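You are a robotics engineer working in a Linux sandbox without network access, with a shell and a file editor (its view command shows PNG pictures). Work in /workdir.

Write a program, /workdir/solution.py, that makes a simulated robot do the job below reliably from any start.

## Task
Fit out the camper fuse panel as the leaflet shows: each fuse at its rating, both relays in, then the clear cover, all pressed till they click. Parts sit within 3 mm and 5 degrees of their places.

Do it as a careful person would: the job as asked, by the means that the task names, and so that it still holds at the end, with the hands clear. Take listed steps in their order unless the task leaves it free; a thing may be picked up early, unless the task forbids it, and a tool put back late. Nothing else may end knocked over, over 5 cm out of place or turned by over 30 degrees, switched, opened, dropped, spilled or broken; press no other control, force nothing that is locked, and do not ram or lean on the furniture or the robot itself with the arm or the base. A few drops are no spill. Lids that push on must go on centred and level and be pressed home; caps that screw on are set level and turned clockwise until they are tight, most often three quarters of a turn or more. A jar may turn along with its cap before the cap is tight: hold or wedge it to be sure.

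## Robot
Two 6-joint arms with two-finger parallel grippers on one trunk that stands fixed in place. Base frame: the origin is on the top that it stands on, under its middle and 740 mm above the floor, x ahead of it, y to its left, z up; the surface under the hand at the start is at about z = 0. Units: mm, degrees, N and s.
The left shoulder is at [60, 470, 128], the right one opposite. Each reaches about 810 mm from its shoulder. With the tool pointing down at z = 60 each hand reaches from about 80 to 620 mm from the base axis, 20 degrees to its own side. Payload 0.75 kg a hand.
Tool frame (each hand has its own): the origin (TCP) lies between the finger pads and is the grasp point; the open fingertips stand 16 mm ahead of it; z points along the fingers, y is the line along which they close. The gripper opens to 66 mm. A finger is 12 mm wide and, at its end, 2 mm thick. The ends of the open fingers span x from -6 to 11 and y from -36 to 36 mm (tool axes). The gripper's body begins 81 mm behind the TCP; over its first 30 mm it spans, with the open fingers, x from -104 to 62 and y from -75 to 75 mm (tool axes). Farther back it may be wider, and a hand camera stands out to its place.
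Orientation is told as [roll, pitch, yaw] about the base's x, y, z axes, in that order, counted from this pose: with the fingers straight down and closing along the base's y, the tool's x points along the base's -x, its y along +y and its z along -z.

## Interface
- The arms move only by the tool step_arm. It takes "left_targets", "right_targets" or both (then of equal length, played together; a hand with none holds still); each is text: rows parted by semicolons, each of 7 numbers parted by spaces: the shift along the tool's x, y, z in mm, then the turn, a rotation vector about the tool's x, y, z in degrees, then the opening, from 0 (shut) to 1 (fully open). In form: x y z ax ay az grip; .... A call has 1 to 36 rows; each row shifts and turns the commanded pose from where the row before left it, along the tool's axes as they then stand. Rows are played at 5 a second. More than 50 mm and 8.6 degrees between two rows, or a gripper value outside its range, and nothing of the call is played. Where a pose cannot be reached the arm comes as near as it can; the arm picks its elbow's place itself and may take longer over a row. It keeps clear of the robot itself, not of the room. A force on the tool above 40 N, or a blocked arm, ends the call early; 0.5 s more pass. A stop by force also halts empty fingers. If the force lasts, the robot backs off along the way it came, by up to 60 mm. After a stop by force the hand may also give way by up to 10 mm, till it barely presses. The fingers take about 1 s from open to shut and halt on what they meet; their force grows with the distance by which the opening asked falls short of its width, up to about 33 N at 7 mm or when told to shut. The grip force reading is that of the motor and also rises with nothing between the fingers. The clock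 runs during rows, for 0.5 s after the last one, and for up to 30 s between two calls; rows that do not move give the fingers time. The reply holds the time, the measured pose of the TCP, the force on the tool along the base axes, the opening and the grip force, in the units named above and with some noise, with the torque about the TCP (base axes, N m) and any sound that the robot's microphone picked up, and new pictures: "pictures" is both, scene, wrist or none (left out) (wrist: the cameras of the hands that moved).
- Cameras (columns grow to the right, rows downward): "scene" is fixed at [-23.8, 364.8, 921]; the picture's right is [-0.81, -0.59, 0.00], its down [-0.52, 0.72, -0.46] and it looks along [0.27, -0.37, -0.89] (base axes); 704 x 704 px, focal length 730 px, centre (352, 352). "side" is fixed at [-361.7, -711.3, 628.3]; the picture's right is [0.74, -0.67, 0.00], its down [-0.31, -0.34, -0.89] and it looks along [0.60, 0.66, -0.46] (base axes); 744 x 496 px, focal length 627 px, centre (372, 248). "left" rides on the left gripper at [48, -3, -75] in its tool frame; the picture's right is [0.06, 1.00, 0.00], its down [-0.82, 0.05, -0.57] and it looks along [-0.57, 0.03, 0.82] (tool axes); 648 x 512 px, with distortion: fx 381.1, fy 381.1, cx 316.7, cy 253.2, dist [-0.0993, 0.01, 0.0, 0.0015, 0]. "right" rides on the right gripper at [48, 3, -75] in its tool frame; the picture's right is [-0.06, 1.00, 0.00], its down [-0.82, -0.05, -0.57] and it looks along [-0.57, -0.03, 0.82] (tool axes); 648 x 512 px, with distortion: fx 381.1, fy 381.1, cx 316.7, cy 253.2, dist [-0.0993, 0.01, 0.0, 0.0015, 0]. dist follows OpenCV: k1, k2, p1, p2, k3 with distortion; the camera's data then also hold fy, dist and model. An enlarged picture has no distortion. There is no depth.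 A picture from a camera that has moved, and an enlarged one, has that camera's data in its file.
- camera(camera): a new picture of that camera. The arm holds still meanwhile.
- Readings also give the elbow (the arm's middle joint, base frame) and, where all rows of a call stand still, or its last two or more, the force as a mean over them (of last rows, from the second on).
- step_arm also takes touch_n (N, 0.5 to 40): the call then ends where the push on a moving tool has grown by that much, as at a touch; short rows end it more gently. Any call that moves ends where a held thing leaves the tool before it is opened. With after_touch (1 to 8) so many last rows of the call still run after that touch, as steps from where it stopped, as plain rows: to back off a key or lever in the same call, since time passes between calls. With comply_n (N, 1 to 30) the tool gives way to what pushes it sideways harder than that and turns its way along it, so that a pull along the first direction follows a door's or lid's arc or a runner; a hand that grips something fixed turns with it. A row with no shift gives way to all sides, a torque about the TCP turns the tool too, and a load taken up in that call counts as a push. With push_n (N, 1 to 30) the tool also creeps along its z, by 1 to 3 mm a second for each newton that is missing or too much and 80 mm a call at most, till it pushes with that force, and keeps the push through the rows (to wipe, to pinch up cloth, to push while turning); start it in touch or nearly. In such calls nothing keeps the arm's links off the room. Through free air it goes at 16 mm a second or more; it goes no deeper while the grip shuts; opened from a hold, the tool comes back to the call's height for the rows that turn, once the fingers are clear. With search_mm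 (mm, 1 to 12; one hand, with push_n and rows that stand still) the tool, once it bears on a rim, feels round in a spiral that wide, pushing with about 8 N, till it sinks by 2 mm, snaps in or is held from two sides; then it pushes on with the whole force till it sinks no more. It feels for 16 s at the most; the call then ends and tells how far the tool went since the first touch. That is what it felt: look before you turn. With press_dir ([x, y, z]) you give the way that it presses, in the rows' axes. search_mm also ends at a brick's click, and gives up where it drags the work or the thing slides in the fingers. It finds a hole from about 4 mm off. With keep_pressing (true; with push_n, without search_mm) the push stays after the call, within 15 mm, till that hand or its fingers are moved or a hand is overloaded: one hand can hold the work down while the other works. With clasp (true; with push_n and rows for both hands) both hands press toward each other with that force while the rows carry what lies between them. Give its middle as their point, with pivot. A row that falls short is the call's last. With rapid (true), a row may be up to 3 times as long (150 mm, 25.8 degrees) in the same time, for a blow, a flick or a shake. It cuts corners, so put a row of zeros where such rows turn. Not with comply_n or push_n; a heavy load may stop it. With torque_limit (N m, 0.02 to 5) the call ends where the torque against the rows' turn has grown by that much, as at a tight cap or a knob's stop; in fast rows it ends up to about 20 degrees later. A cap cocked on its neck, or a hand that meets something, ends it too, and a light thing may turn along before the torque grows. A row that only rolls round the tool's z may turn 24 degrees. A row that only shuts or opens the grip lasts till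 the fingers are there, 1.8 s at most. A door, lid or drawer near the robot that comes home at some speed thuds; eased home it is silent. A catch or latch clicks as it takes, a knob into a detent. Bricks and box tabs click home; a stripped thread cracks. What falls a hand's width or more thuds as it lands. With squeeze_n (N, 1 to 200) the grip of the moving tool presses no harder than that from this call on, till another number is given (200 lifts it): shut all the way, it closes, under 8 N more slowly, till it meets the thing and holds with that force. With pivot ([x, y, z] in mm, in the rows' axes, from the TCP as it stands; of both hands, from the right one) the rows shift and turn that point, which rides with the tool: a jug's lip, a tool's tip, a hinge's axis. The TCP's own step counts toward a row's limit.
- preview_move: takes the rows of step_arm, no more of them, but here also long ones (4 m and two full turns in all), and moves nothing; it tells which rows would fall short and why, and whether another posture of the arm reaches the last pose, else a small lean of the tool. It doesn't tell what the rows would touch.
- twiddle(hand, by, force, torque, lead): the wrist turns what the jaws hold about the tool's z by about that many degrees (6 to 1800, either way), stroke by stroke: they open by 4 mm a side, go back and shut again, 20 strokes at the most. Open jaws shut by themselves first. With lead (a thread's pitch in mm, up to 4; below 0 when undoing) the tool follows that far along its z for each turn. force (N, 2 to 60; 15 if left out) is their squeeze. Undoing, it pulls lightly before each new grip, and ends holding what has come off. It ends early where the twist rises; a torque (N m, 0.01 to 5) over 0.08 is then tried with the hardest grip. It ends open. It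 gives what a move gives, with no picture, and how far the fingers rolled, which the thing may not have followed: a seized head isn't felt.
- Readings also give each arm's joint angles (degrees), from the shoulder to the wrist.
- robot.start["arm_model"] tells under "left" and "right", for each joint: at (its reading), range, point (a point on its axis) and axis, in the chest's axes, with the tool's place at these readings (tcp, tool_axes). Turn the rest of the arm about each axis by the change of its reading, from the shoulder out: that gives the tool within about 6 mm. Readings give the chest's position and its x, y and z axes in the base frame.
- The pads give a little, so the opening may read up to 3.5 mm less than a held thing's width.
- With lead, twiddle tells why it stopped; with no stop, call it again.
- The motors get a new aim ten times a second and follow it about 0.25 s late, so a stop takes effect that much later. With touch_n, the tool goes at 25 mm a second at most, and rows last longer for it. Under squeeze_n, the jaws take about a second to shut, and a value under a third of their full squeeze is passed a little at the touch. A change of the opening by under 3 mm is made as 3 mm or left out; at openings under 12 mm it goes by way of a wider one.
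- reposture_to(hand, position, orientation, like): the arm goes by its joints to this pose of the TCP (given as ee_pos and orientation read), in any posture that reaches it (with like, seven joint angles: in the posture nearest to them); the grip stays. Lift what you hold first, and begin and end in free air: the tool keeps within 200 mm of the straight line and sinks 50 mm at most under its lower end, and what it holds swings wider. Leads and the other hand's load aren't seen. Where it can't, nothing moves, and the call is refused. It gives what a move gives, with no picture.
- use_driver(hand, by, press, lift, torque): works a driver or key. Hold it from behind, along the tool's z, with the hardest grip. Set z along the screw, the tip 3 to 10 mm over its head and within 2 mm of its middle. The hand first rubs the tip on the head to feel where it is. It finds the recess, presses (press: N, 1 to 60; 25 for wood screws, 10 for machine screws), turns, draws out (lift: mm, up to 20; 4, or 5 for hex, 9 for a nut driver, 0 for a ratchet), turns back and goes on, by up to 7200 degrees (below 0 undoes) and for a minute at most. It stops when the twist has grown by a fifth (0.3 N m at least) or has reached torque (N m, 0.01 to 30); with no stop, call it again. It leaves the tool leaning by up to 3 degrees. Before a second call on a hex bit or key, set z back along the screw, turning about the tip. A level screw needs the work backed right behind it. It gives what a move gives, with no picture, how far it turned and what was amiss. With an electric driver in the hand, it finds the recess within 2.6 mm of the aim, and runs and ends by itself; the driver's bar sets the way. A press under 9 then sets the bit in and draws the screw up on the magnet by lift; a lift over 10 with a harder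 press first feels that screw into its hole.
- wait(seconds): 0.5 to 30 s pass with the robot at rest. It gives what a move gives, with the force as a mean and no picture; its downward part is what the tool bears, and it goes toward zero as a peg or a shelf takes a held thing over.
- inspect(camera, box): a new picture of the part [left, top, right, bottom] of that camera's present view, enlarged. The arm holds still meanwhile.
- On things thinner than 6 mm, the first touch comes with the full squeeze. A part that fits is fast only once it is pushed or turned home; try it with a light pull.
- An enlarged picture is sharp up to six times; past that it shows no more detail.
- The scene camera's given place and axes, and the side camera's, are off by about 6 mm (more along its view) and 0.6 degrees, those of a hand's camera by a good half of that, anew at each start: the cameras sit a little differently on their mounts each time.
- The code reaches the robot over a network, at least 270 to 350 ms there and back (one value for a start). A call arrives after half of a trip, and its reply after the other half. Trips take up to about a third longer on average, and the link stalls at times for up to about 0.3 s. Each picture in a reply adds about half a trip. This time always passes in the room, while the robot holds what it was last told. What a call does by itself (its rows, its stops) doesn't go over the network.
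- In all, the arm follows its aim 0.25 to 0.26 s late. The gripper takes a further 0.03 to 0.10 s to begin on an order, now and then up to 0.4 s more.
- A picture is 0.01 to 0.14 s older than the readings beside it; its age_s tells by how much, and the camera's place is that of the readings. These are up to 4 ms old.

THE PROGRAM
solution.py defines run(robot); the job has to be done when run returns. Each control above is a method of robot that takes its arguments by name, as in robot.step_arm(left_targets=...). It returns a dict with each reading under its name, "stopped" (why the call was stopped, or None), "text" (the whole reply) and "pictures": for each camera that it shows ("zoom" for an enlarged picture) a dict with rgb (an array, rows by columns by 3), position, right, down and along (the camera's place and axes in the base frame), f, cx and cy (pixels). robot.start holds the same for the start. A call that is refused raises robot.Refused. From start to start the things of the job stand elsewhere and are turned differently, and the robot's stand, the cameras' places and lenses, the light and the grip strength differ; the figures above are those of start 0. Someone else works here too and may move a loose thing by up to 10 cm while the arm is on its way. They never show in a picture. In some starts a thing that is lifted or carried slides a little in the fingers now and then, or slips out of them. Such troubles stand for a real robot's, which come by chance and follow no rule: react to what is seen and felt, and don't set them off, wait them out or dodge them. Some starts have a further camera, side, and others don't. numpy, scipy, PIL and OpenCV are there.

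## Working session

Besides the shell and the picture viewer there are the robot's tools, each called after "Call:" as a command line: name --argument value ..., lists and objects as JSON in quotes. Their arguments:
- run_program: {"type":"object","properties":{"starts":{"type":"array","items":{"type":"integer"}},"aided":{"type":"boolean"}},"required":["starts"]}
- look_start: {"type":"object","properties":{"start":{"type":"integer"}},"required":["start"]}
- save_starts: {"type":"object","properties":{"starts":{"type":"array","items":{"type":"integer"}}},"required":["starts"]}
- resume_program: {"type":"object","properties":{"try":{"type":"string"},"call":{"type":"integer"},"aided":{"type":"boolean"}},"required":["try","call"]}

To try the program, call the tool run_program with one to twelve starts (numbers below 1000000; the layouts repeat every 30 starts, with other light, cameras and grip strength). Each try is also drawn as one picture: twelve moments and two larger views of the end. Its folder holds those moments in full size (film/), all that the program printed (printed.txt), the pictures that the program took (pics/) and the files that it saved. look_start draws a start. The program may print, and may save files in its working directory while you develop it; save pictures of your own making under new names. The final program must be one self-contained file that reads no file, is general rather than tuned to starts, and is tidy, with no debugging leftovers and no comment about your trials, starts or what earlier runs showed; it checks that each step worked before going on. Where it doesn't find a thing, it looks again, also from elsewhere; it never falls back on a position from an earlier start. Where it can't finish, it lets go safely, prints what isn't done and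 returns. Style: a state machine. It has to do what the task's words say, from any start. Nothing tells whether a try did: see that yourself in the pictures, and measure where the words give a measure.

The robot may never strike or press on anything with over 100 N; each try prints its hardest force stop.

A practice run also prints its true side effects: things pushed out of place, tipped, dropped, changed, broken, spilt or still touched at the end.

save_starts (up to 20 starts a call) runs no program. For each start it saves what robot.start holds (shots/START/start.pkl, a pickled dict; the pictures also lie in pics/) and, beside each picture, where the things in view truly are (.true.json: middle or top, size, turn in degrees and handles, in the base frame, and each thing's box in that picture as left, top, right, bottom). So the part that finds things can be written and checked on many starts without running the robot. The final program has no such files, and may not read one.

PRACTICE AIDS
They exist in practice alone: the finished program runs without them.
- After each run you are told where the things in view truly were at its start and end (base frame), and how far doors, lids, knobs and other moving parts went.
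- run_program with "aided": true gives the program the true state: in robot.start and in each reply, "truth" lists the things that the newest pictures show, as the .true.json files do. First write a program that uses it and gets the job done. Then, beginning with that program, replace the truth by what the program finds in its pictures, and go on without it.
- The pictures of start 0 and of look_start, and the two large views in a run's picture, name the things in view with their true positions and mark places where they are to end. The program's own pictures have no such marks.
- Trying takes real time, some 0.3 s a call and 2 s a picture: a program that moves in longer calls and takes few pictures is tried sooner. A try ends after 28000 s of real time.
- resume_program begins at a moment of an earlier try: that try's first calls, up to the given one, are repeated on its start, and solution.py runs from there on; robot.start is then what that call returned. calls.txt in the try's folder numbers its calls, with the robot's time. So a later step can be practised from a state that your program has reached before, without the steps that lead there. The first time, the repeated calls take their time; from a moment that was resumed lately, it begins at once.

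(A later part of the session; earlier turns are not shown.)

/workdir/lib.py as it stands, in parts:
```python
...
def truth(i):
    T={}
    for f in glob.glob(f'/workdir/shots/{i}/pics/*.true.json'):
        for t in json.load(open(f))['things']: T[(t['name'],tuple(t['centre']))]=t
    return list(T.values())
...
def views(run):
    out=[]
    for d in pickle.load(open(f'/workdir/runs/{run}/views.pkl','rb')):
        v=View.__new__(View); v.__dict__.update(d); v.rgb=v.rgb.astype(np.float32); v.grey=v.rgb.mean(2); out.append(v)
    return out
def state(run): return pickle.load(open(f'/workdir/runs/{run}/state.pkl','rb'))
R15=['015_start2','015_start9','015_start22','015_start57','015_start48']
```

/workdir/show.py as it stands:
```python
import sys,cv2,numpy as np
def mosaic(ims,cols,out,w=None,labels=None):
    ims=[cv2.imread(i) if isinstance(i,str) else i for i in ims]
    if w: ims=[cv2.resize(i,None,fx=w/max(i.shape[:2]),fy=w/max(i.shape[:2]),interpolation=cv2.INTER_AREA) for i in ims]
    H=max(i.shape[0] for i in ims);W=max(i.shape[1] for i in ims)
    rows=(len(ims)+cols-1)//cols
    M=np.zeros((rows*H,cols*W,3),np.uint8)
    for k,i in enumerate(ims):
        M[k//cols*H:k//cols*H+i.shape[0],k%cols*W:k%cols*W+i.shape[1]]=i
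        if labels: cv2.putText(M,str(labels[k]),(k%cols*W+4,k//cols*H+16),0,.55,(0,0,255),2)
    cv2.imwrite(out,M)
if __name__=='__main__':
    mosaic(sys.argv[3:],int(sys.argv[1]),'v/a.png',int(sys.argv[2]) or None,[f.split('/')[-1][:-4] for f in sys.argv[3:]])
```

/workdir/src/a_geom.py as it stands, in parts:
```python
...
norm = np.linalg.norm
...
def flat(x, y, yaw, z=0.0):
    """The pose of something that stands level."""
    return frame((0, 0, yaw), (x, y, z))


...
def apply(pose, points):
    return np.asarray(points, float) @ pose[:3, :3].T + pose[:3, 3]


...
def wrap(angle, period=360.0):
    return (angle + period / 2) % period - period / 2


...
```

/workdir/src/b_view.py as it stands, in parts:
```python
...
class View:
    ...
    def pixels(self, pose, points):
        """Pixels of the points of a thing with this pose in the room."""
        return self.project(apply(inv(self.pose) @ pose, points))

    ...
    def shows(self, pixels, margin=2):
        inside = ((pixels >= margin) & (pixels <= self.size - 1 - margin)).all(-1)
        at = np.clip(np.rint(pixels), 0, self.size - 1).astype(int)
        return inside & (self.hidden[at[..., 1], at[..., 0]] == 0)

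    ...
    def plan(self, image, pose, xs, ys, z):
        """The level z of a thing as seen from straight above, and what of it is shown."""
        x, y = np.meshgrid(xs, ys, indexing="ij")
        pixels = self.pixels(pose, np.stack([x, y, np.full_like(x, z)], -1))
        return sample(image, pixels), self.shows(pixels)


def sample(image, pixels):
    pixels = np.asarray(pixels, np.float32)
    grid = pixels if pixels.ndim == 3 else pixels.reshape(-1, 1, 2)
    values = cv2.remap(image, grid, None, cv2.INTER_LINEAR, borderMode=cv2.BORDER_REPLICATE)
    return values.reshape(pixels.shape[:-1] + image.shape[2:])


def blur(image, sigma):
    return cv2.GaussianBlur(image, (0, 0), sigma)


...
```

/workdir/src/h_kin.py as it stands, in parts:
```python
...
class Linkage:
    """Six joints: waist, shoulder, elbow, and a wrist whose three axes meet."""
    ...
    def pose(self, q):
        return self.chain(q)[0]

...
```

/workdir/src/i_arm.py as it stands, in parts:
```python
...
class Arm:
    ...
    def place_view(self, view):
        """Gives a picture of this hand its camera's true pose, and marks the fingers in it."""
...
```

View /workdir/v/m_015_start2.png

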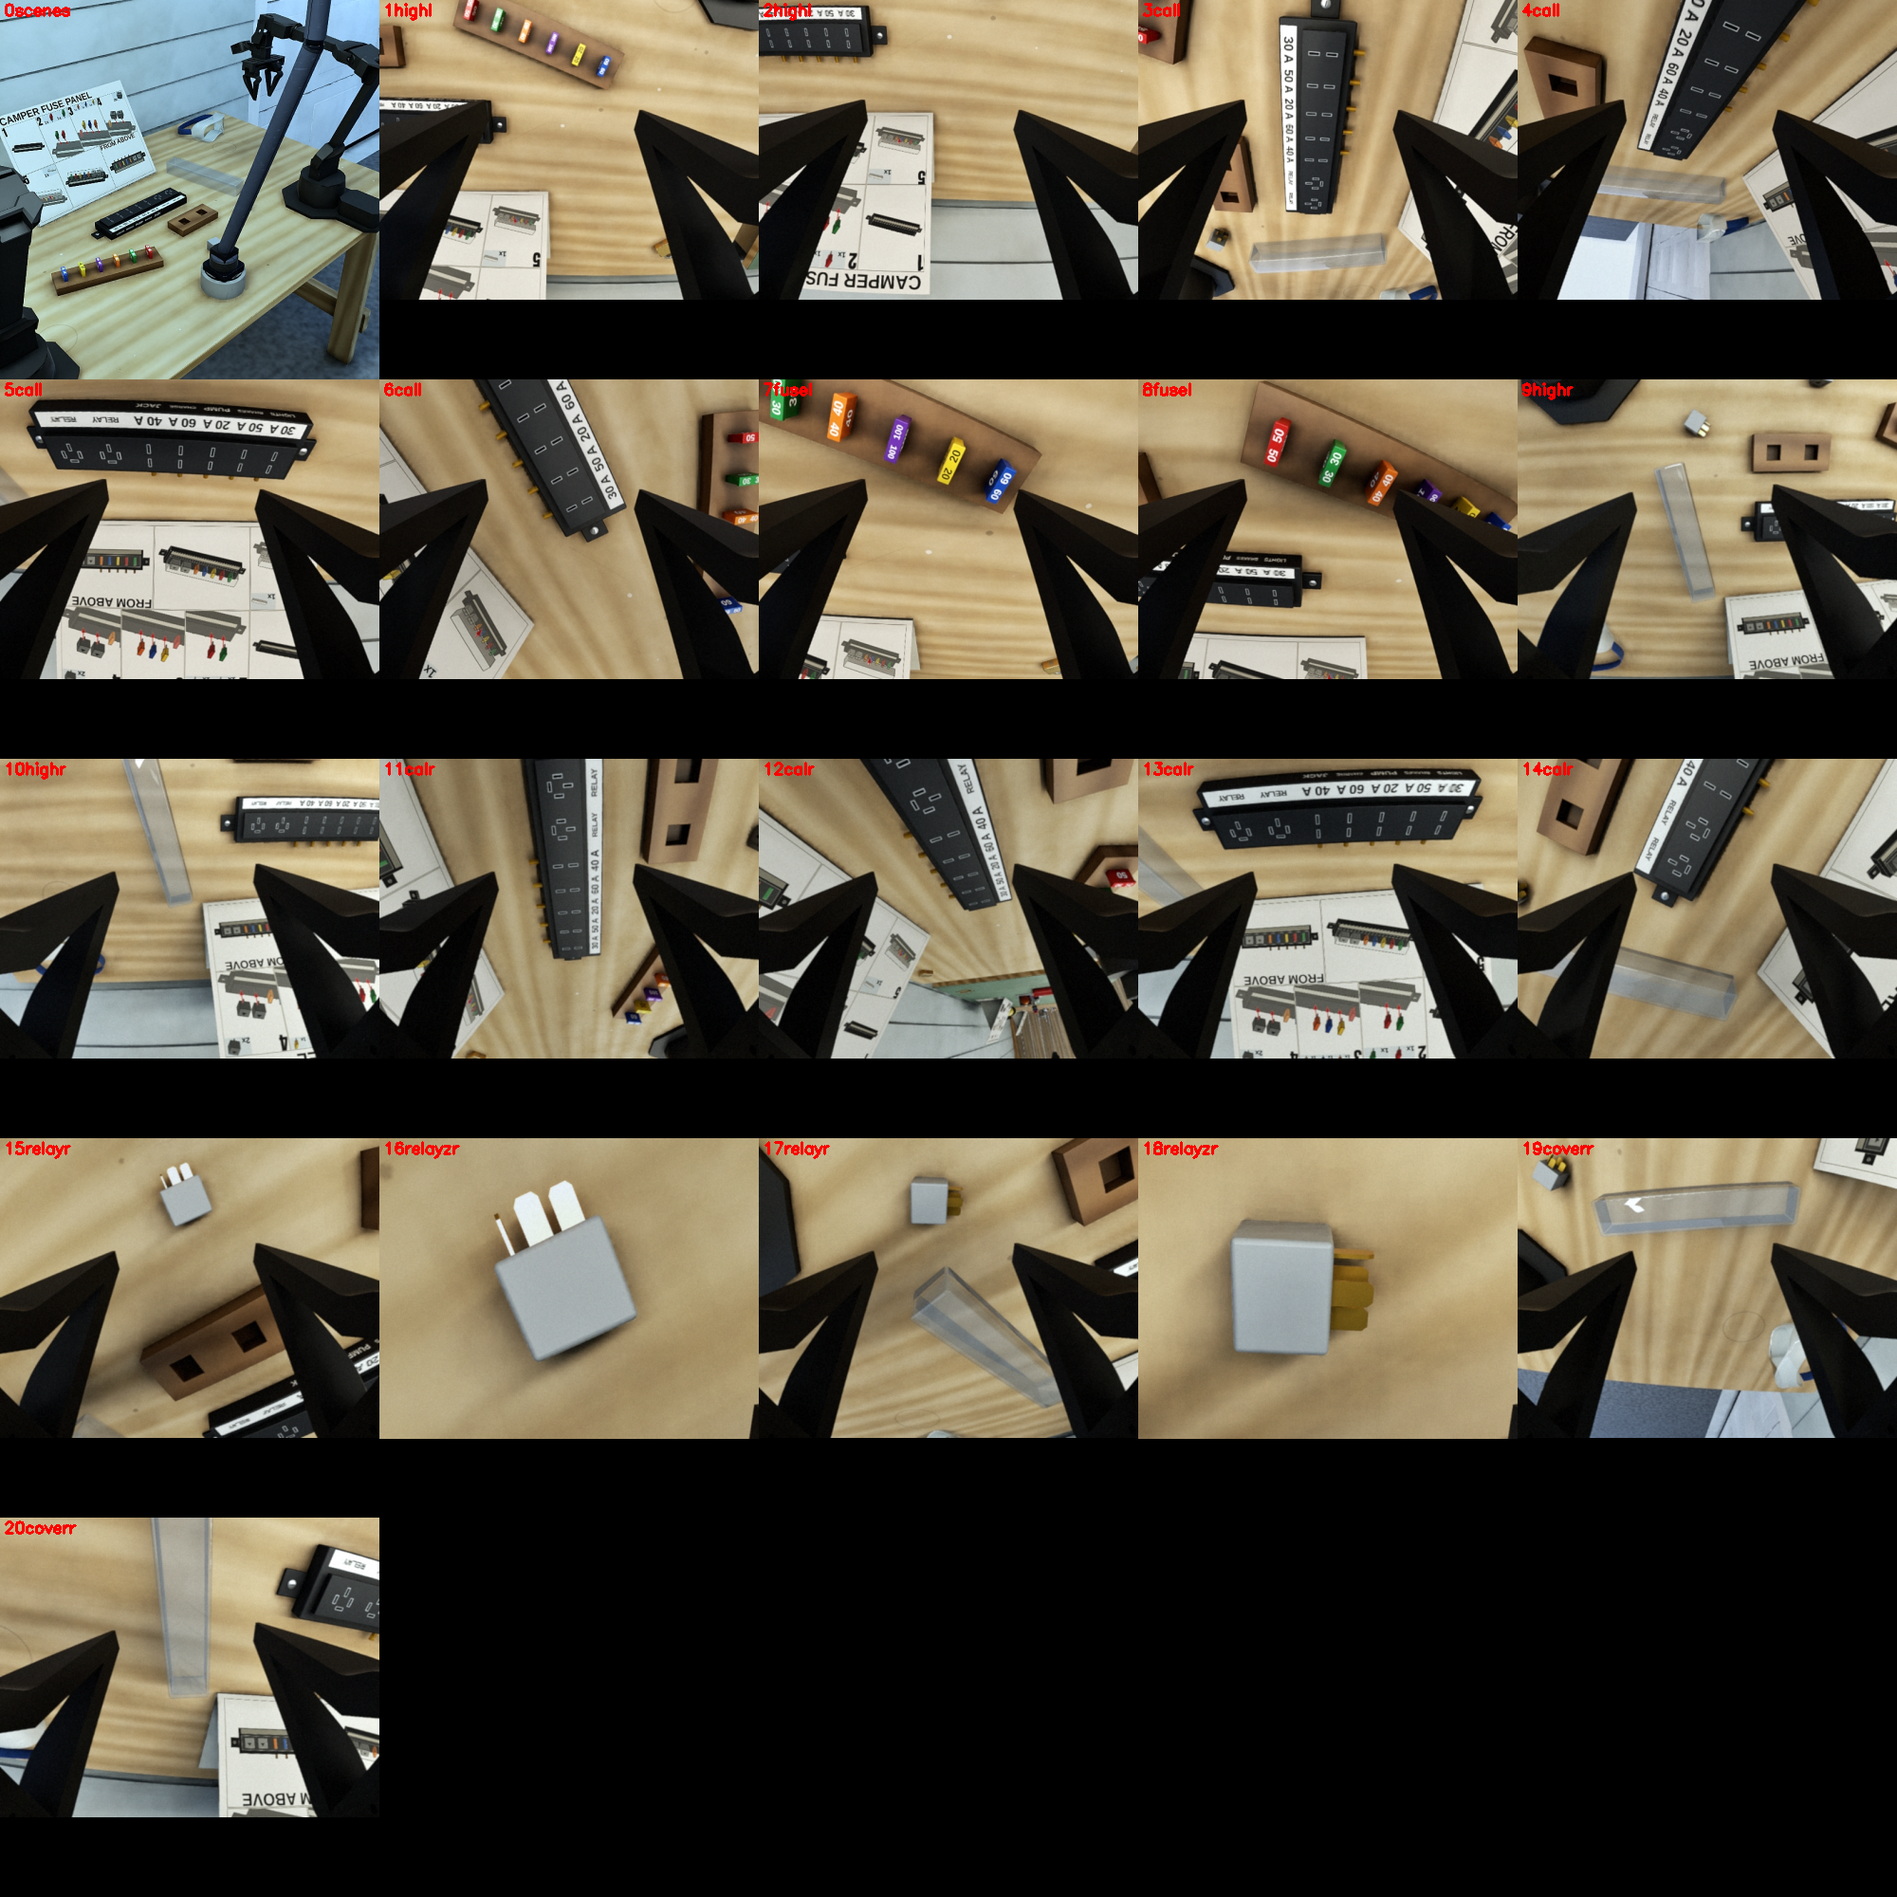

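```bash
cd /workdir; ls runs/011_start15 runs/014_start15 runs/007_start15 runs/007_start15/pics | head -70; python -c "
from lib import *
for t in truth(22): print({k:v for k,v in t.items() if k!='box'})
" | grep -i relay; cat runs/014_start15/printed.txt | tail -30
```

```text
runs/007_start15:
calls.txt
film
film.png
pics
printed.txt
solution.py
state.pkl
views.pkl

runs/007_start15/pics:
000_left.json
000_left.png
000_right.json
000_right.png
000_scene.json
000_scene.png
000_side.json
000_side.png
004_right.json
004_right.png
007_right.json
007_right.png
009_right.json
009_right.png
012_right.json
012_right.png
014_right.json
014_right.png
018_left.json
018_left.png
021_left.json
021_left.png
023_left.json
023_left.png
027_left.json
027_left.png
029_left.json
029_left.png
032_left.json
032_left.png
034_zoom.json
034_zoom.png
036_zoom.json
036_zoom.png
039_zoom.json
039_zoom.png
041_zoom.json
041_zoom.png
049_left.json
049_left.png
050_zoom.json
050_zoom.png
051_scene.json
051_scene.png

runs/011_start15:
calls.txt
film
film.png
pics
printed.txt
solution.py

runs/014_start15:
calls.txt
film
film.png
log.pkl
pics
{'name': 'cube relay', 'centre': [119.0, -68.0, 14.0], 'size': [28.0, 28.0, 36.0], 'yaw': -74.0, 'tilt': 90, 'foot_top_z': [0.0, 28.0]}
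{'name': 'cube relay', 'centre': [275.0, -157.0, 27.0], 'size': [28.0, 28.0, 36.0], 'yaw': -90.0, 'tilt': 0, 'foot_top_z': [9.0, 45.0]}
{'name': 'relay holder', 'centre': [275.0, -125.0, 10.0], 'size': [130.0, 60.0, 20.0], 'yaw': -90.0, 'tilt': 0, 'foot_top_z': [0.0, 20.0]}
['stopped', 'text', 't', 'left_ee_pos', 'left_orientation', 'left_force', 'left_mean force', 'left_moment', 'left_grip_width', 'left_grasp_force', 'left_joint angles', 'left_elbow', 'right_ee_pos', 'right_orientation', 'right_force', 'right_mean force', 'right_moment', 'right_grip_width', 'right_grasp_force', 'right_joint angles', 'right_elbow', "left joints allow a turn about the tool's z of", 'chest position', 'chest axes', 'truth', 'pictures']
pre [-0.47  1.01 49.06] [ 1.4 -1.3  2.9] [-0.22, -0.11, -0.03] lag [-0.35  0.31  0.75  0.22  0.03 -0.1 ]  
pre [ 0.77 -1.12 38.56] [ 1.9 -2.7  4.5] [0.27, 0.12, -0.02] lag [-0.26 -0.07  1.38  0.32 -0.97 -0.2 ]  
down [ 0.01  0.46 33.91] [ 2.4 -2.9  4.2] [0.26, 0.17, -0.02] lag [-0.23 -0.18  1.15  0.34 -0.86 -0.17]  
down [-0.32  0.67 31.82] [ 2.  -3.   3.1] [0.22, 0.14, -0.02] lag [-0.23 -0.02  0.96  0.34 -0.82 -0.16]  
down [ 0.33  0.24 29.78] [ 0.1 -1.8  5.1] [0.28, 0.16, -0.07] lag [-0.16  0.03  0.97  0.29 -0.8  -0.18]  
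down [ 0.32  0.11 27.77] [ 1.8 -2.4  4.2] [0.28, 0.13, -0.02] lag [-0.14  0.15  0.86  0.32 -0.67 -0.17]  
[ 0.    0.11  0.07 -0.01  0.01  0.  ]
F4 [-0.06  0.64 25.88] [ 5.7 -7.2 14.6] [0.45, 0.13, -0.03] lag [-0.17  0.53  1.04  0.37 -0.63 -0.4 ]  
F8 [-0.08  0.61 25.75] [ 4.9 -7.5 19. ] [0.55, 0.15, -0.03] lag [-0.15  1.07  1.28  0.27 -0.56 -0.35]  
F12 [-0.14  0.71 25.66] [ 1.6 -3.4 19. ] [0.24, 0.11, -0.04] lag [-0.18  1.58  1.47  0.32 -0.44 -0.3 ]  
F16 [-0.04  0.51 25.36] [-1.6 -0.6 19.6] [0.03, -0.16, 0.0] lag [-0.19  1.97  1.82  0.28 -0.42 -0.31]  
F20 [-1.57  0.95 22.73] [ 4.7 -8.7 23.4] [0.28, 0.09, -0.05] lag [-0.19  2.41  1.66 -0.03 -0.09 -0.3 ]  
F23 [-1.24  1.37 21.77] [ 3.  -5.  24.8] [0.27, 0.08, -0.05] lag [-0.19  2.85  2.04  0.08 -0.36 -0.34]  ['heard: snap']
F26 [-0.48  0.58 20.85] [  7.6 -11.   32.7] [0.37, 0.04, -0.03] lag [-0.23  3.21  2.21  0.19  0.   -0.3 ]  
F29 [-0.48  0.68 20.85] [  5.6 -10.8  34.9] [0.39, -0.02, -0.08] lag [-0.23  3.62  2.5   0.16 -0.11 -0.29]  
F32 [ 1.48  0.77 21.48] [ 0.4 -1.6 -0.2] [-0.05, -0.1, -0.01] lag [0. 0. 0. 0. 0. 0.] stopped in row 2 (left hand): the force on the tool passed its limit at 40 N (the readings are from after the stop); the commanded pose is now the measured one ['stops so far: 1, the hardest at 40 N', 'stopped in row 2 (left hand): the force on the tool passed its limit at 40 N (the readings are from after the stop); the commanded pose is now the measured one']
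up [-0.31  0.49 53.57] [-0.3  2.5 -6. ] [-0.25, -0.11, -0.01] lag [-0.23 -1.71 -0.45  0.11  0.05 -0.18]  ['stops so far: 1, the hardest at 40 N']
[{'name': 'green blade fuse', 'centre': [350.0, 53.0, 34.0], 'size': [8.0, 29.0, 34.0], 'yaw': -90.0, 'tilt': 0, 'foot_top_z': [17.0, 52.0]}]
```

```bash
cd /workdir; cat > t12.py <<'E'
from lib import *
def wood(vs):
    px=[]
    for v in vs:
        im,sh=v.plan(v.rgb,np.eye(4),np.arange(100,500,4.),np.arange(-500,350,4.),0)
        p=im[sh]; px.append(p[(p[:,0]>70)&(p.max(1)<250)])
    p=np.vstack(px); c=np.log((p[:,1:]+1)/p[:,:1]); m=np.median(c,0)
    for r in(.2,.1,.06): m=np.median(c[norm(c-m,axis=1)<r],0)
    return np.r_[1,np.exp(m)]
W=np.array([1,.85,.57])
import collections
S=collections.defaultdict(list)
for r in R15:
    V=views(r); T=state(r)[1]['T']; pan=state(r)[1]['panel']
    for h in('left','right'):
        vs=[v for v in V if v.side==h]; w=wood(vs); print(r,h,w)
        for v in vs:
            hsv=cv2.cvtColor((v.rgb*W/w).astype(np.float32),cv2.COLOR_RGB2HSV)
            for t in T+[dict(name='label',centre=apply(pan,[-33,-80,20.8]),yaw=0),dict(name='wood',centre=[250,-350,0],yaw=0),dict(name='wood',centre=[320,200,0],yaw=0)]:
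                n=t['name']; P=flat(*t['centre'][:2],t['yaw'],t['centre'][2])
                if 'blade' in n: pts=np.random.uniform(-1,1,(60,3))*[1,9,4]+[0,0,7]
                elif n=='cube relay': pts=np.random.uniform(-1,1,(60,3))*4
                elif 'holder' in n: pts=np.random.uniform(-1,1,(60,3))*[55,2,0]+[0,23,10]
                elif 'cover' in n: pts=np.random.uniform(-1,1,(60,3))*[100,12,0]
                elif n in('label','wood'): pts=np.random.uniform(-1,1,(60,3))*[2,2,0]*(1 if n=='label' else 10)
                else: continue
                uv=v.pixels(P,pts)
                if not v.shows(uv).all() or norm(v.pose[:3,3]-P[:3,3])>450: continue
                x=sample(hsv,uv)
                if 'blade' in n: x=x[x[:,1]>=np.median(x[:,1])]
                hh=(x[:,0]+30)%360-30
                S[n].append([np.median(hh),np.median(x[:,1]),np.median(x[:,2])])
for n,x in S.items():
    x=np.array(x); print(n,len(x),'H',np.percentile(x[:,0],[2,10,50,90,98]),'S',np.percentile(x[:,1],[2,10,50,90,98]),'V',np.percentile(x[:,2],[2,10,50,90,98]).round())
E
python t12.py
```

```text
015_start2 left [1.   0.88 0.64]
015_start2 right [1.   0.9  0.67]
015_start9 left [1.   0.82 0.63]
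015_start9 right [1.   0.83 0.62]
015_start22 left [1.   0.67 0.43]
015_start22 right [1.   0.84 0.64]
015_start57 left [1.   0.93 0.75]
015_start57 right [1.   0.92 0.75]
015_start48 left [1.   0.86 0.66]
015_start48 right [1.   0.89 0.7 ]
blue blade fuse 13 H [ 27.77  30.66 220.29 230.84 233.46] S [0.43 0.51 0.74 0.89 0.91] V [ 30.  43.  80. 176. 195.]
yellow blade fuse 15 H [27.51 28.22 43.51 51.49 52.04] S [0.54 0.57 0.85 0.97 0.98] V [ 54.  76. 135. 218. 225.]
orange blade fuse 18 H [13.65 16.97 20.44 30.8  32.92] S [0.62 0.69 0.86 0.97 0.98] V [ 47.  67. 125. 242. 250.]
green blade fuse 16 H [ 27.59  34.58 115.72 127.77 129.58] S [0.5  0.58 0.68 0.81 0.82] V [ 39.  45.  69. 146. 150.]
red blade fuse 18 H [ 1.57  2.14  3.1  29.02 45.37] S [0.55 0.56 0.88 0.97 0.98] V [ 53.  70. 131. 197. 229.]
purple blade fuse 20 H [ 11.12  27.12 275.71 293.38 301.07] S [0.33 0.46 0.6  0.83 0.85] V [ 35.  40.  83. 155. 167.]
fuse holder 12 H [28.59 28.86 29.54 32.11 34.95] S [0.46 0.47 0.54 0.61 0.62] V [ 83.  99. 122. 159. 162.]
wood 24 H [33.85 36.6  38.63 40.08 40.18] S [0.25 0.37 0.43 0.48 0.53] V [109. 134. 184. 212. 223.]
label 47 H [ 35.04  37.5   47.5   70.65 160.25] S [0.1  0.11 0.17 0.23 0.45] V [ 16. 106. 233. 255. 260.]
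cube relay 47 H [38.75 43.39 53.32 72.76 73.8 ] S [0.07 0.08 0.13 0.27 0.43] V [ 44.  78. 159. 184. 208.]
clear fuse cover 15 H [40.35 40.73 41.69 43.33 44.64] S [0.21 0.23 0.26 0.31 0.31] V [151. 154. 176. 199. 228.]
relay holder 12 H [28.32 28.83 30.44 32.23 36.4 ] S [0.45 0.45 0.51 0.56 0.59] V [110. 117. 141. 167. 199.]
```

```bash
cd /workdir; for r in 011 014; do echo == $r; sed -n '/^def run/,$p' runs/${r}_start15/solution.py; done; cat runs/011_start15/printed.txt | head -60; python show.py 3 500 runs/007_start15/pics/0{34,36,39,41,50}_zoom.png runs/007_start15/pics/049_left.png
```

```text
== 011
def run(robot):
    A,k=restore(robot,'007_start15'); a=A['left']; panel=k['panel']; H=k['H']@shift(.7,3.6,0)
    H,q=inhand(a,H); print(q,twist(inv(k['H'])@H))
    P,n=seepanel(a,panel,H); print(n,twist(inv(panel)@P))
    S=P@shift(0,FUSE_Y[0],DECK_Z)
    def tip(): return apply(inv(S)@a.pose@H,[0,0,-12.7])
    a.move(shift(z=16)@S@inv(H))
    P,n=seepanel(a,panel,H); print(n,twist(inv(panel)@P)); S=P@shift(0,FUSE_Y[0],DECK_Z)
    for dx,dy in [(0,0),(0,.5),(0,1),(0,1.5),(0,2),(0,2.5),(0,-1),(0,-2),(.5,0),(1,0),(1.5,0),(2,0),(2.5,0),(-1,0),(-2,0),(0,0)]:
        a.move(S@shift(dx,dy,12.7+12)@inv(H),step=3)
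        a.move(S@shift(dx,dy,12.7+3)@inv(H),step=2)
        s=f'{dx} {dy}: '
        for i in range(6):
            t=tip(); e=np.array([dx,dy])-t[:2]
            s+=f'{t} {a.force[2]:.0f} | '
            if t[2]<-3 or a.force[2]>13: break
            a.send([shift(*(.7*e if t[2]>.4 else 0*e),-2)@a.command],1)
        print(s,tip(),a.force,extra(a.reply))
        a.move(shift(z=8)@a.pose,step=2)
        H2,q=inhand(a,H); print('    slip',q,twist(inv(H)@H2)); H=H2
== 014
def run(robot):
    A,k=restore(robot,'012_start15'); a=A['left']; panel=k['panel']
    a.send([shift(z=10)@a.command],2)
    v=a.look(); P=track_panel(v,panel,4,(1,1,1,3,3,3))[0]
    S=P@shift(-.3,FUSE_Y[0]-.2,DECK_Z)
    a.grip(0,6); print([k for k in a.reply])
    def tip(): return apply(inv(S)@a.pose,[4.9,0,16])
    def log(tag):
        LOG.append((a.q,a.angles(a.command),a.force,a.reply['left_moment'])); print(tag,tip(),a.force,a.reply['left_moment'],'lag',a.angles(a.command)-a.q,a.reply['stopped'] or '',extra(a.reply))
    T=S@tool_pose([0,0,21.4+5.1],-90)@shift(-4.9,0,-16)
    a.move(shift(z=22)@T); log('pre'); a.move(shift(z=12)@T,step=3); log('pre')
    while tip()[2]>28:
        e=-tip()[:2]; lead=a.angles(a.command)-a.q
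        a.send([shift(*(.7*e),-2.5)@a.command],1); log('down')
    q0=a.joints_for(T)
    Pq,pl,ax=a.linkage.chain(q0); unit=np.cross(ax,Pq[:3,3]-pl)@np.array([0,0,-1.])/1000/KQ; print(unit)
    for F in (4,8,12,16,20,23,26,29,32,35,38,41,44,47):
        z=min(0,tip()[2]-26.5); q=a.joints_for(shift(z=z)@T)
        a.send([a.linkage.pose(q+lead+F*unit)],3); log(f'F{F}')
        if a.reply['stopped']: break
    for F in (30,20,10,0):
        if a.reply['stopped']: break
        a.send([a.linkage.pose(q+lead+F*unit)],3); log(f'F{F}')
    a.move(shift(z=30)@a.pose); log('up'); keep('pr',a.look(),side='left')
    print(tru(robot.camera(camera='scene'),'green'))
    pickle.dump((LOG,a.linkage.__dict__),open('log.pkl','wb'))
    dump(A,**k)
0.98 [ 0.05  0.5   0.64  0.72  3.66 -0.48]
13 [-0.08  0.11  0.01 -0.24  0.2  -0.2 ]
11 [-0.05  0.11  0.02 -0.24 -0.09 -0.46]
0 0: [ 0.27 -1.69  1.69] 4 | [-0.21  0.01 -1.9 ] 6 | [-0.21  0.01 -2.5 ] 4 | [-0.21  0.01 -2.5 ] 4 | [-0.21 -0.09 -2.7 ] 8 | [-0.27 -0.36 -4.11] 10 |  [-0.27 -0.36 -4.11] [ 1.  -4.2 10.2] 
    slip 0.98 [-0.01 -0.09  0.01  0.03  0.04  0.09]
0 0.5: [-0.46 -0.33  5.19] 5 | [-0.29 -0.63  2.69] 4 | [-0.84  0.38 -1.  ] 3 | [-0.94 -0.33 -1.41] 5 | [-0.5  -0.3  -2.22] 7 | [-0.44 -0.21 -2.91] 8 |  [-0.47 -0.07 -3.44] [ 1.3 -1.6 10.2] 
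    slip 0.98 [ 0.08  0.   -0.04  0.   -0.   -0.05]
0 1: [0.02 0.41 3.48] 4 | [-0.61  0.67  0.22] 4 | [-0.46  0.1  -1.  ] 5 | [-0.52 -0.07 -2.42] 6 | [-0.73 -0.37 -3.22] 8 |  [-0.73 -0.37 -3.22] [ 3.2 -5.4  8.5] 
    slip 0.98 [-0.11 -0.12  0.05  0.01 -0.    0.06]
0 1.5: [0.2  2.43 2.88] 4 | [0.09 2.23 1.18] 4 | [-0.02  1.83  0.38] 10 | [0.05 1.56 0.35] 14 |  [0.05 1.56 0.35] [ 2.3 -1.4 13.8] 
    slip 0.98 [ 0.19  0.04 -0.05 -0.   -0.01 -0.11]
0 2: [0.1  2.13 0.14] 11 | [0.16 2.06 0.13] 14 |  [0.16 2.06 0.13] [ 4.2 -7.  14.2] 
    slip 0.98 [-0.06  0.    0.   -0.    0.01  0.06]
0 2.5: [-0.12  3.42  0.23] 4 | [-0.12  3.42  0.23] 7 | [-0.13  3.42  0.13] 11 | [0.13 3.05 0.11] 15 |  [0.13 3.05 0.11] [ 0.6 -0.3 15.1] 
    slip 0.98 [ 0.11 -0.02  0.05  0.    0.   -0.04]
0 -1: [-1.02 -1.02  2.12] 4 | [-1.09 -0.58 -0.43] 5 | [-0.99 -0.58 -0.53] 12 | [-0.64 -0.43 -2.28] 6 | [-0.27 -0.49 -3.22] 9 |  [-0.27 -0.49 -3.22] [ 1.1 -0.8  8.9] 
    slip 0.98 [ 0.44 -0.1   0.04  0.03  0.15  0.12]
0 -2: [ 0.79 -1.46  2.65] 4 | [ 0.66 -1.52  1.62] 4 | [ 0.84 -1.62  0.22] 10 | [ 0.84 -1.72  0.22] 12 | [ 1.09 -2.1   0.2 ] 16 |  [ 1.09 -2.1   0.2 ] [ 3.8 -3.7 16.4] 
    slip 0.98 [ 0.1   0.04 -0.05 -0.02 -0.02 -0.05]
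0.5 0: [0.01 0.54 1.79] 2 | [0.01 0.7  1.22] 4 | [-0.    0.5  -0.18] 5 | [ 0.18 -0.3  -1.69] 7 | [ 0.07 -0.3  -1.89] 9 | [-0.01 -0.19 -2.7 ] 9 |  [-0.07 -0.36 -3.82] [-0.7  0.9 10.7] 
    slip 0.98 [-0.05 -0.16  0.04  0.05  0.03  0.09]
1 0: [1.31 0.   3.03] 3 | [1.34 0.03 1.61] 3 | [1.52 0.14 0.01] 4 | [ 1.41  0.14 -0.39] 10 | [ 0.15 -0.35 -1.5 ] 10 | [-0.1  -0.01 -3.73] 8 |  [-0.1  -0.01 -3.73] [-0.7 -0.4  8. ] 
    slip 0.98 [-0.    0.15 -0.09 -0.03 -0.01 -0.01]
1.5 0: [1.68 1.44 2.9 ] 4 | [1.31 1.57 0.55] 3 | [1.31 1.37 0.35] 7 | [ 1.18 -0.85 -0.31] 11 | [ 1.18 -0.85 -0.31] 13 |  [ 1.18 -0.85 -0.31] [ 0.5 -0.4 13.2] 
    slip 0.98 [ 0.3   0.01  0.03 -0.02  0.01 -0.09]
2 0: [1.99 0.62 2.94] 4 | [1.86 0.52 1.14] 4 | [1.67 0.79 0.17] 9 | [1.75 0.62 0.04] 13 | [2.1  0.15 0.22] 15 |  [2.1  0.15 0.22] [ 2.1 -1.5 14.8] 
    slip 0.99 [ 0.04  0.13 -0.07 -0.02  0.04  0.1 ]
2.5 0: [3.04 0.48 3.15] 2 | [2.62 0.79 0.31] 4 | [2.62 0.79 0.31] 9 | [2.87 0.42 0.29] 12 | [ 3.12 -0.36  0.07] 14 |  [ 3.12 -0.36  0.07] [ 1.8  0.1 13.6] 
    slip 0.98 [ 0.15  0.06 -0.   -0.02  0.02 -0.02]
-1 0: [-1.42  0.7   1.54] 4 | [-1.71  1.03  0.2 ] 8 | [-1.01 -0.27 -1.29] 4 | [-0.72 -0.07 -1.89] 6 | [-0.49  0.06 -3.4 ] 8 |  [-0.49  0.06 -3.4 ] [ 2.7 -4.3  8.4] 
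    slip 0.98 [-0.07 -0.24  0.07  0.09  0.01  0.07]
-2 0: [-2.1   1.24  2.57] 3 | [-1.64  0.63 -0.13] 5 | [-1.66  0.27 -0.46] 5 | [-1.05 -0.22 -1.57] 6 | [-0.59 -0.07 -2.42] 7 | [-0.63 -0.43 -4.25] 11 |  [-0.63 -0.43 -4.25] [ 3.6 -3.2 10.9] 
    slip 0.98 [ 0.05 -0.1   0.06  0.01 -0.01 -0.03]
0 0: [-0.15 -0.29  3.39] 4 | [-0.28 -0.49  0.99] 4 | [-0.51 -0.28 -1.61] 6 | [-0.54 -0.34 -2.04] 7 | [-0.55 -0.24 -2.84] 8 | [-0.3  -0.15 -3.92] 10 |  [-0.3  -0.15 -3.92] [ 1.7 -1.7  9.5] 
    slip 0.98 [ 0.01 -0.04 -0.01  0.01  0.03  0.06]
```

View /workdir/v/a.png

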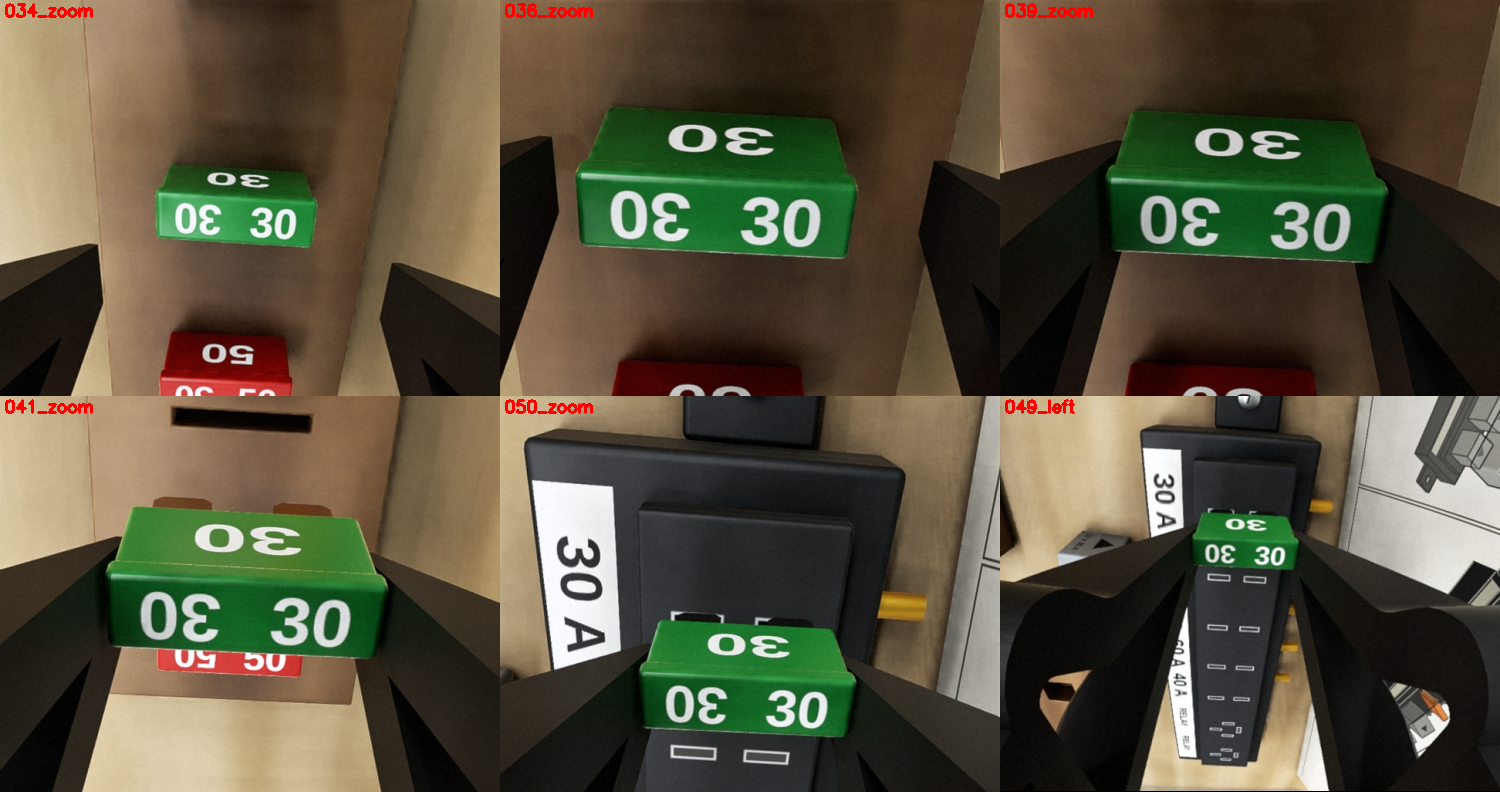

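```bash
cd /workdir; cat > src/e_colour.py <<'E'

# ---------------------------------------------------------------------------
# Colours, with the bench's wood as the reference
# ---------------------------------------------------------------------------
WOOD = np.array([1.0, 0.85, 0.65])
# Hue, its spread, and the saturation from and to.
COLOURS = {"red": (0, 10, 0.55, 2), "orange": (19, 8, 0.74, 2), "yellow": (52, 9, 0.72, 2),
           "green": (122, 40, 0.35, 2), "blue": (226, 22, 0.45, 2), "purple": (283, 27, 0.35, 2),
           "brown": (25, 8, 0.33, 0.72), "wood": (40, 7, 0.24, 0.62)}


def ramp(values, zero, one):
    return np.clip((values - zero) / (one - zero), 0, 1)


def bench_colour(views):
    """The commonest colour of the bench in one camera's pictures, red taken as 1."""
    seen = []
    for view in views:
        image, shown = view.plan(view.rgb, np.eye(4), np.arange(100, 480, 4.0),
                                 np.arange(-500, 350, 4.0), 0.0)
        seen.append(image[shown & (image[..., 0] > 70) & (image.max(axis=2) < 250)])
    seen = np.vstack(seen)
    tints = np.log((seen[:, 1:] + 1) / seen[:, :1])
    tint = np.median(tints, axis=0)
    for reach in (0.2, 0.1, 0.06):
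        tint = np.median(tints[norm(tints - tint, axis=1) < reach], axis=0)
    return np.r_[1.0, np.exp(tint)]


def tones(view):
    """Hue, saturation and brightness of a picture after white balance."""
    balanced = blur(view.rgb, 0.7) * (WOOD / view.bench).astype(np.float32)
    hue, saturation, value = cv2.split(cv2.cvtColor(balanced, cv2.COLOR_RGB2HSV))
    return hue, saturation * value / (value + 4), value


def likeness(view, colour):
    """How much each pixel looks like this colour, from 0 to 1."""
    hue, saturation, value = tones(view)
    if colour in ("grey", "clear", "white"):
        most, darkest = {"grey": (0.18, 40), "clear": (0.25, 70), "white": (0.18, 100)}[colour]
        return ramp(saturation, most + 0.05, most - 0.05) * ramp(value, darkest - 10, darkest + 10)
    middle, spread, least, most = COLOURS[colour]
    return (ramp(abs(wrap(hue - middle)), spread + 2, spread - 2)
            * ramp(saturation, least - 0.06, least + 0.06)
            * ramp(saturation, most + 0.06, most - 0.06) * ramp(saturation * value, 10, 22))
E
cat >> lib.py <<'E'
def cviews(run):
    V=views(run); S=state(run)
    for h in('left','right','scene'):
        vs=[v for v in V if v.side==h]
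        if vs and not hasattr(vs[0],'bench'):
            w=bench_colour([v for v in vs if v.tag in('high','cal','scene')])
            for v in vs: v.bench=w
    for v in V:
        if v.side!='scene':
            a=Arm.__new__(Arm); a.__dict__.update(S[0][v.side]); a.linkage=Linkage.__new__(Linkage); a.linkage.__dict__.update(S[0][v.side]['linkage']); a.place_view(v)
    return V
PAL=dict(wood=(90,90,60),brown=(20,60,110),clear=(200,160,120),grey=(220,220,220),red=(0,0,255),orange=(0,140,255),yellow=(0,255,255),green=(0,255,0),blue=(255,0,0),purple=(255,0,200))
def classes(v):
    im=np.zeros(v.rgb.shape,np.uint8)
    for c,p in PAL.items(): im[likeness(v,c)>.5]=p
    return im
E
python -c "
from lib import *
ims=[]
for r in R15:
    V=cviews(r)
    print([(i,v.tag) for i,v in enumerate(V) if v.tag!='cal'])
    for v in [[v for v in V if v.tag==t][k] for t,k in(('high',0),('high',2),('fuse',0),('relay',0),('cover',0))]: ims.append(classes(v))
mosaic(ims,5,'v/a.png',400)
"
```

```text
[(0, 'scene'), (1, 'high'), (2, 'high'), (7, 'fuse'), (8, 'fuse'), (9, 'high'), (10, 'high'), (15, 'relay'), (16, 'relayz'), (17, 'relay'), (18, 'relayz'), (19, 'cover'), (20, 'cover')]
[(0, 'scene'), (1, 'high'), (2, 'high'), (7, 'fuse'), (8, 'fuse'), (9, 'high'), (10, 'high'), (15, 'relay'), (16, 'relayz'), (17, 'relay'), (18, 'relayz'), (19, 'cover'), (20, 'cover')]
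[(0, 'scene'), (1, 'high'), (2, 'high'), (7, 'fuse'), (8, 'fuse'), (9, 'high'), (10, 'high'), (15, 'relay'), (16, 'relayz'), (17, 'relay'), (18, 'relayz'), (19, 'cover'), (20, 'cover')]
[(0, 'scene'), (1, 'high'), (2, 'high'), (7, 'fuse'), (8, 'fuse'), (9, 'high'), (10, 'high'), (15, 'relay'), (16, 'relayz'), (17, 'relay'), (18, 'relayz'), (19, 'cover'), (20, 'cover')]
[(0, 'scene'), (1, 'high'), (2, 'high'), (7, 'fuse'), (8, 'fuse'), (9, 'high'), (10, 'high'), (15, 'relay'), (16, 'relayz'), (17, 'relay'), (18, 'relayz'), (19, 'cover'), (20, 'cover')]
```

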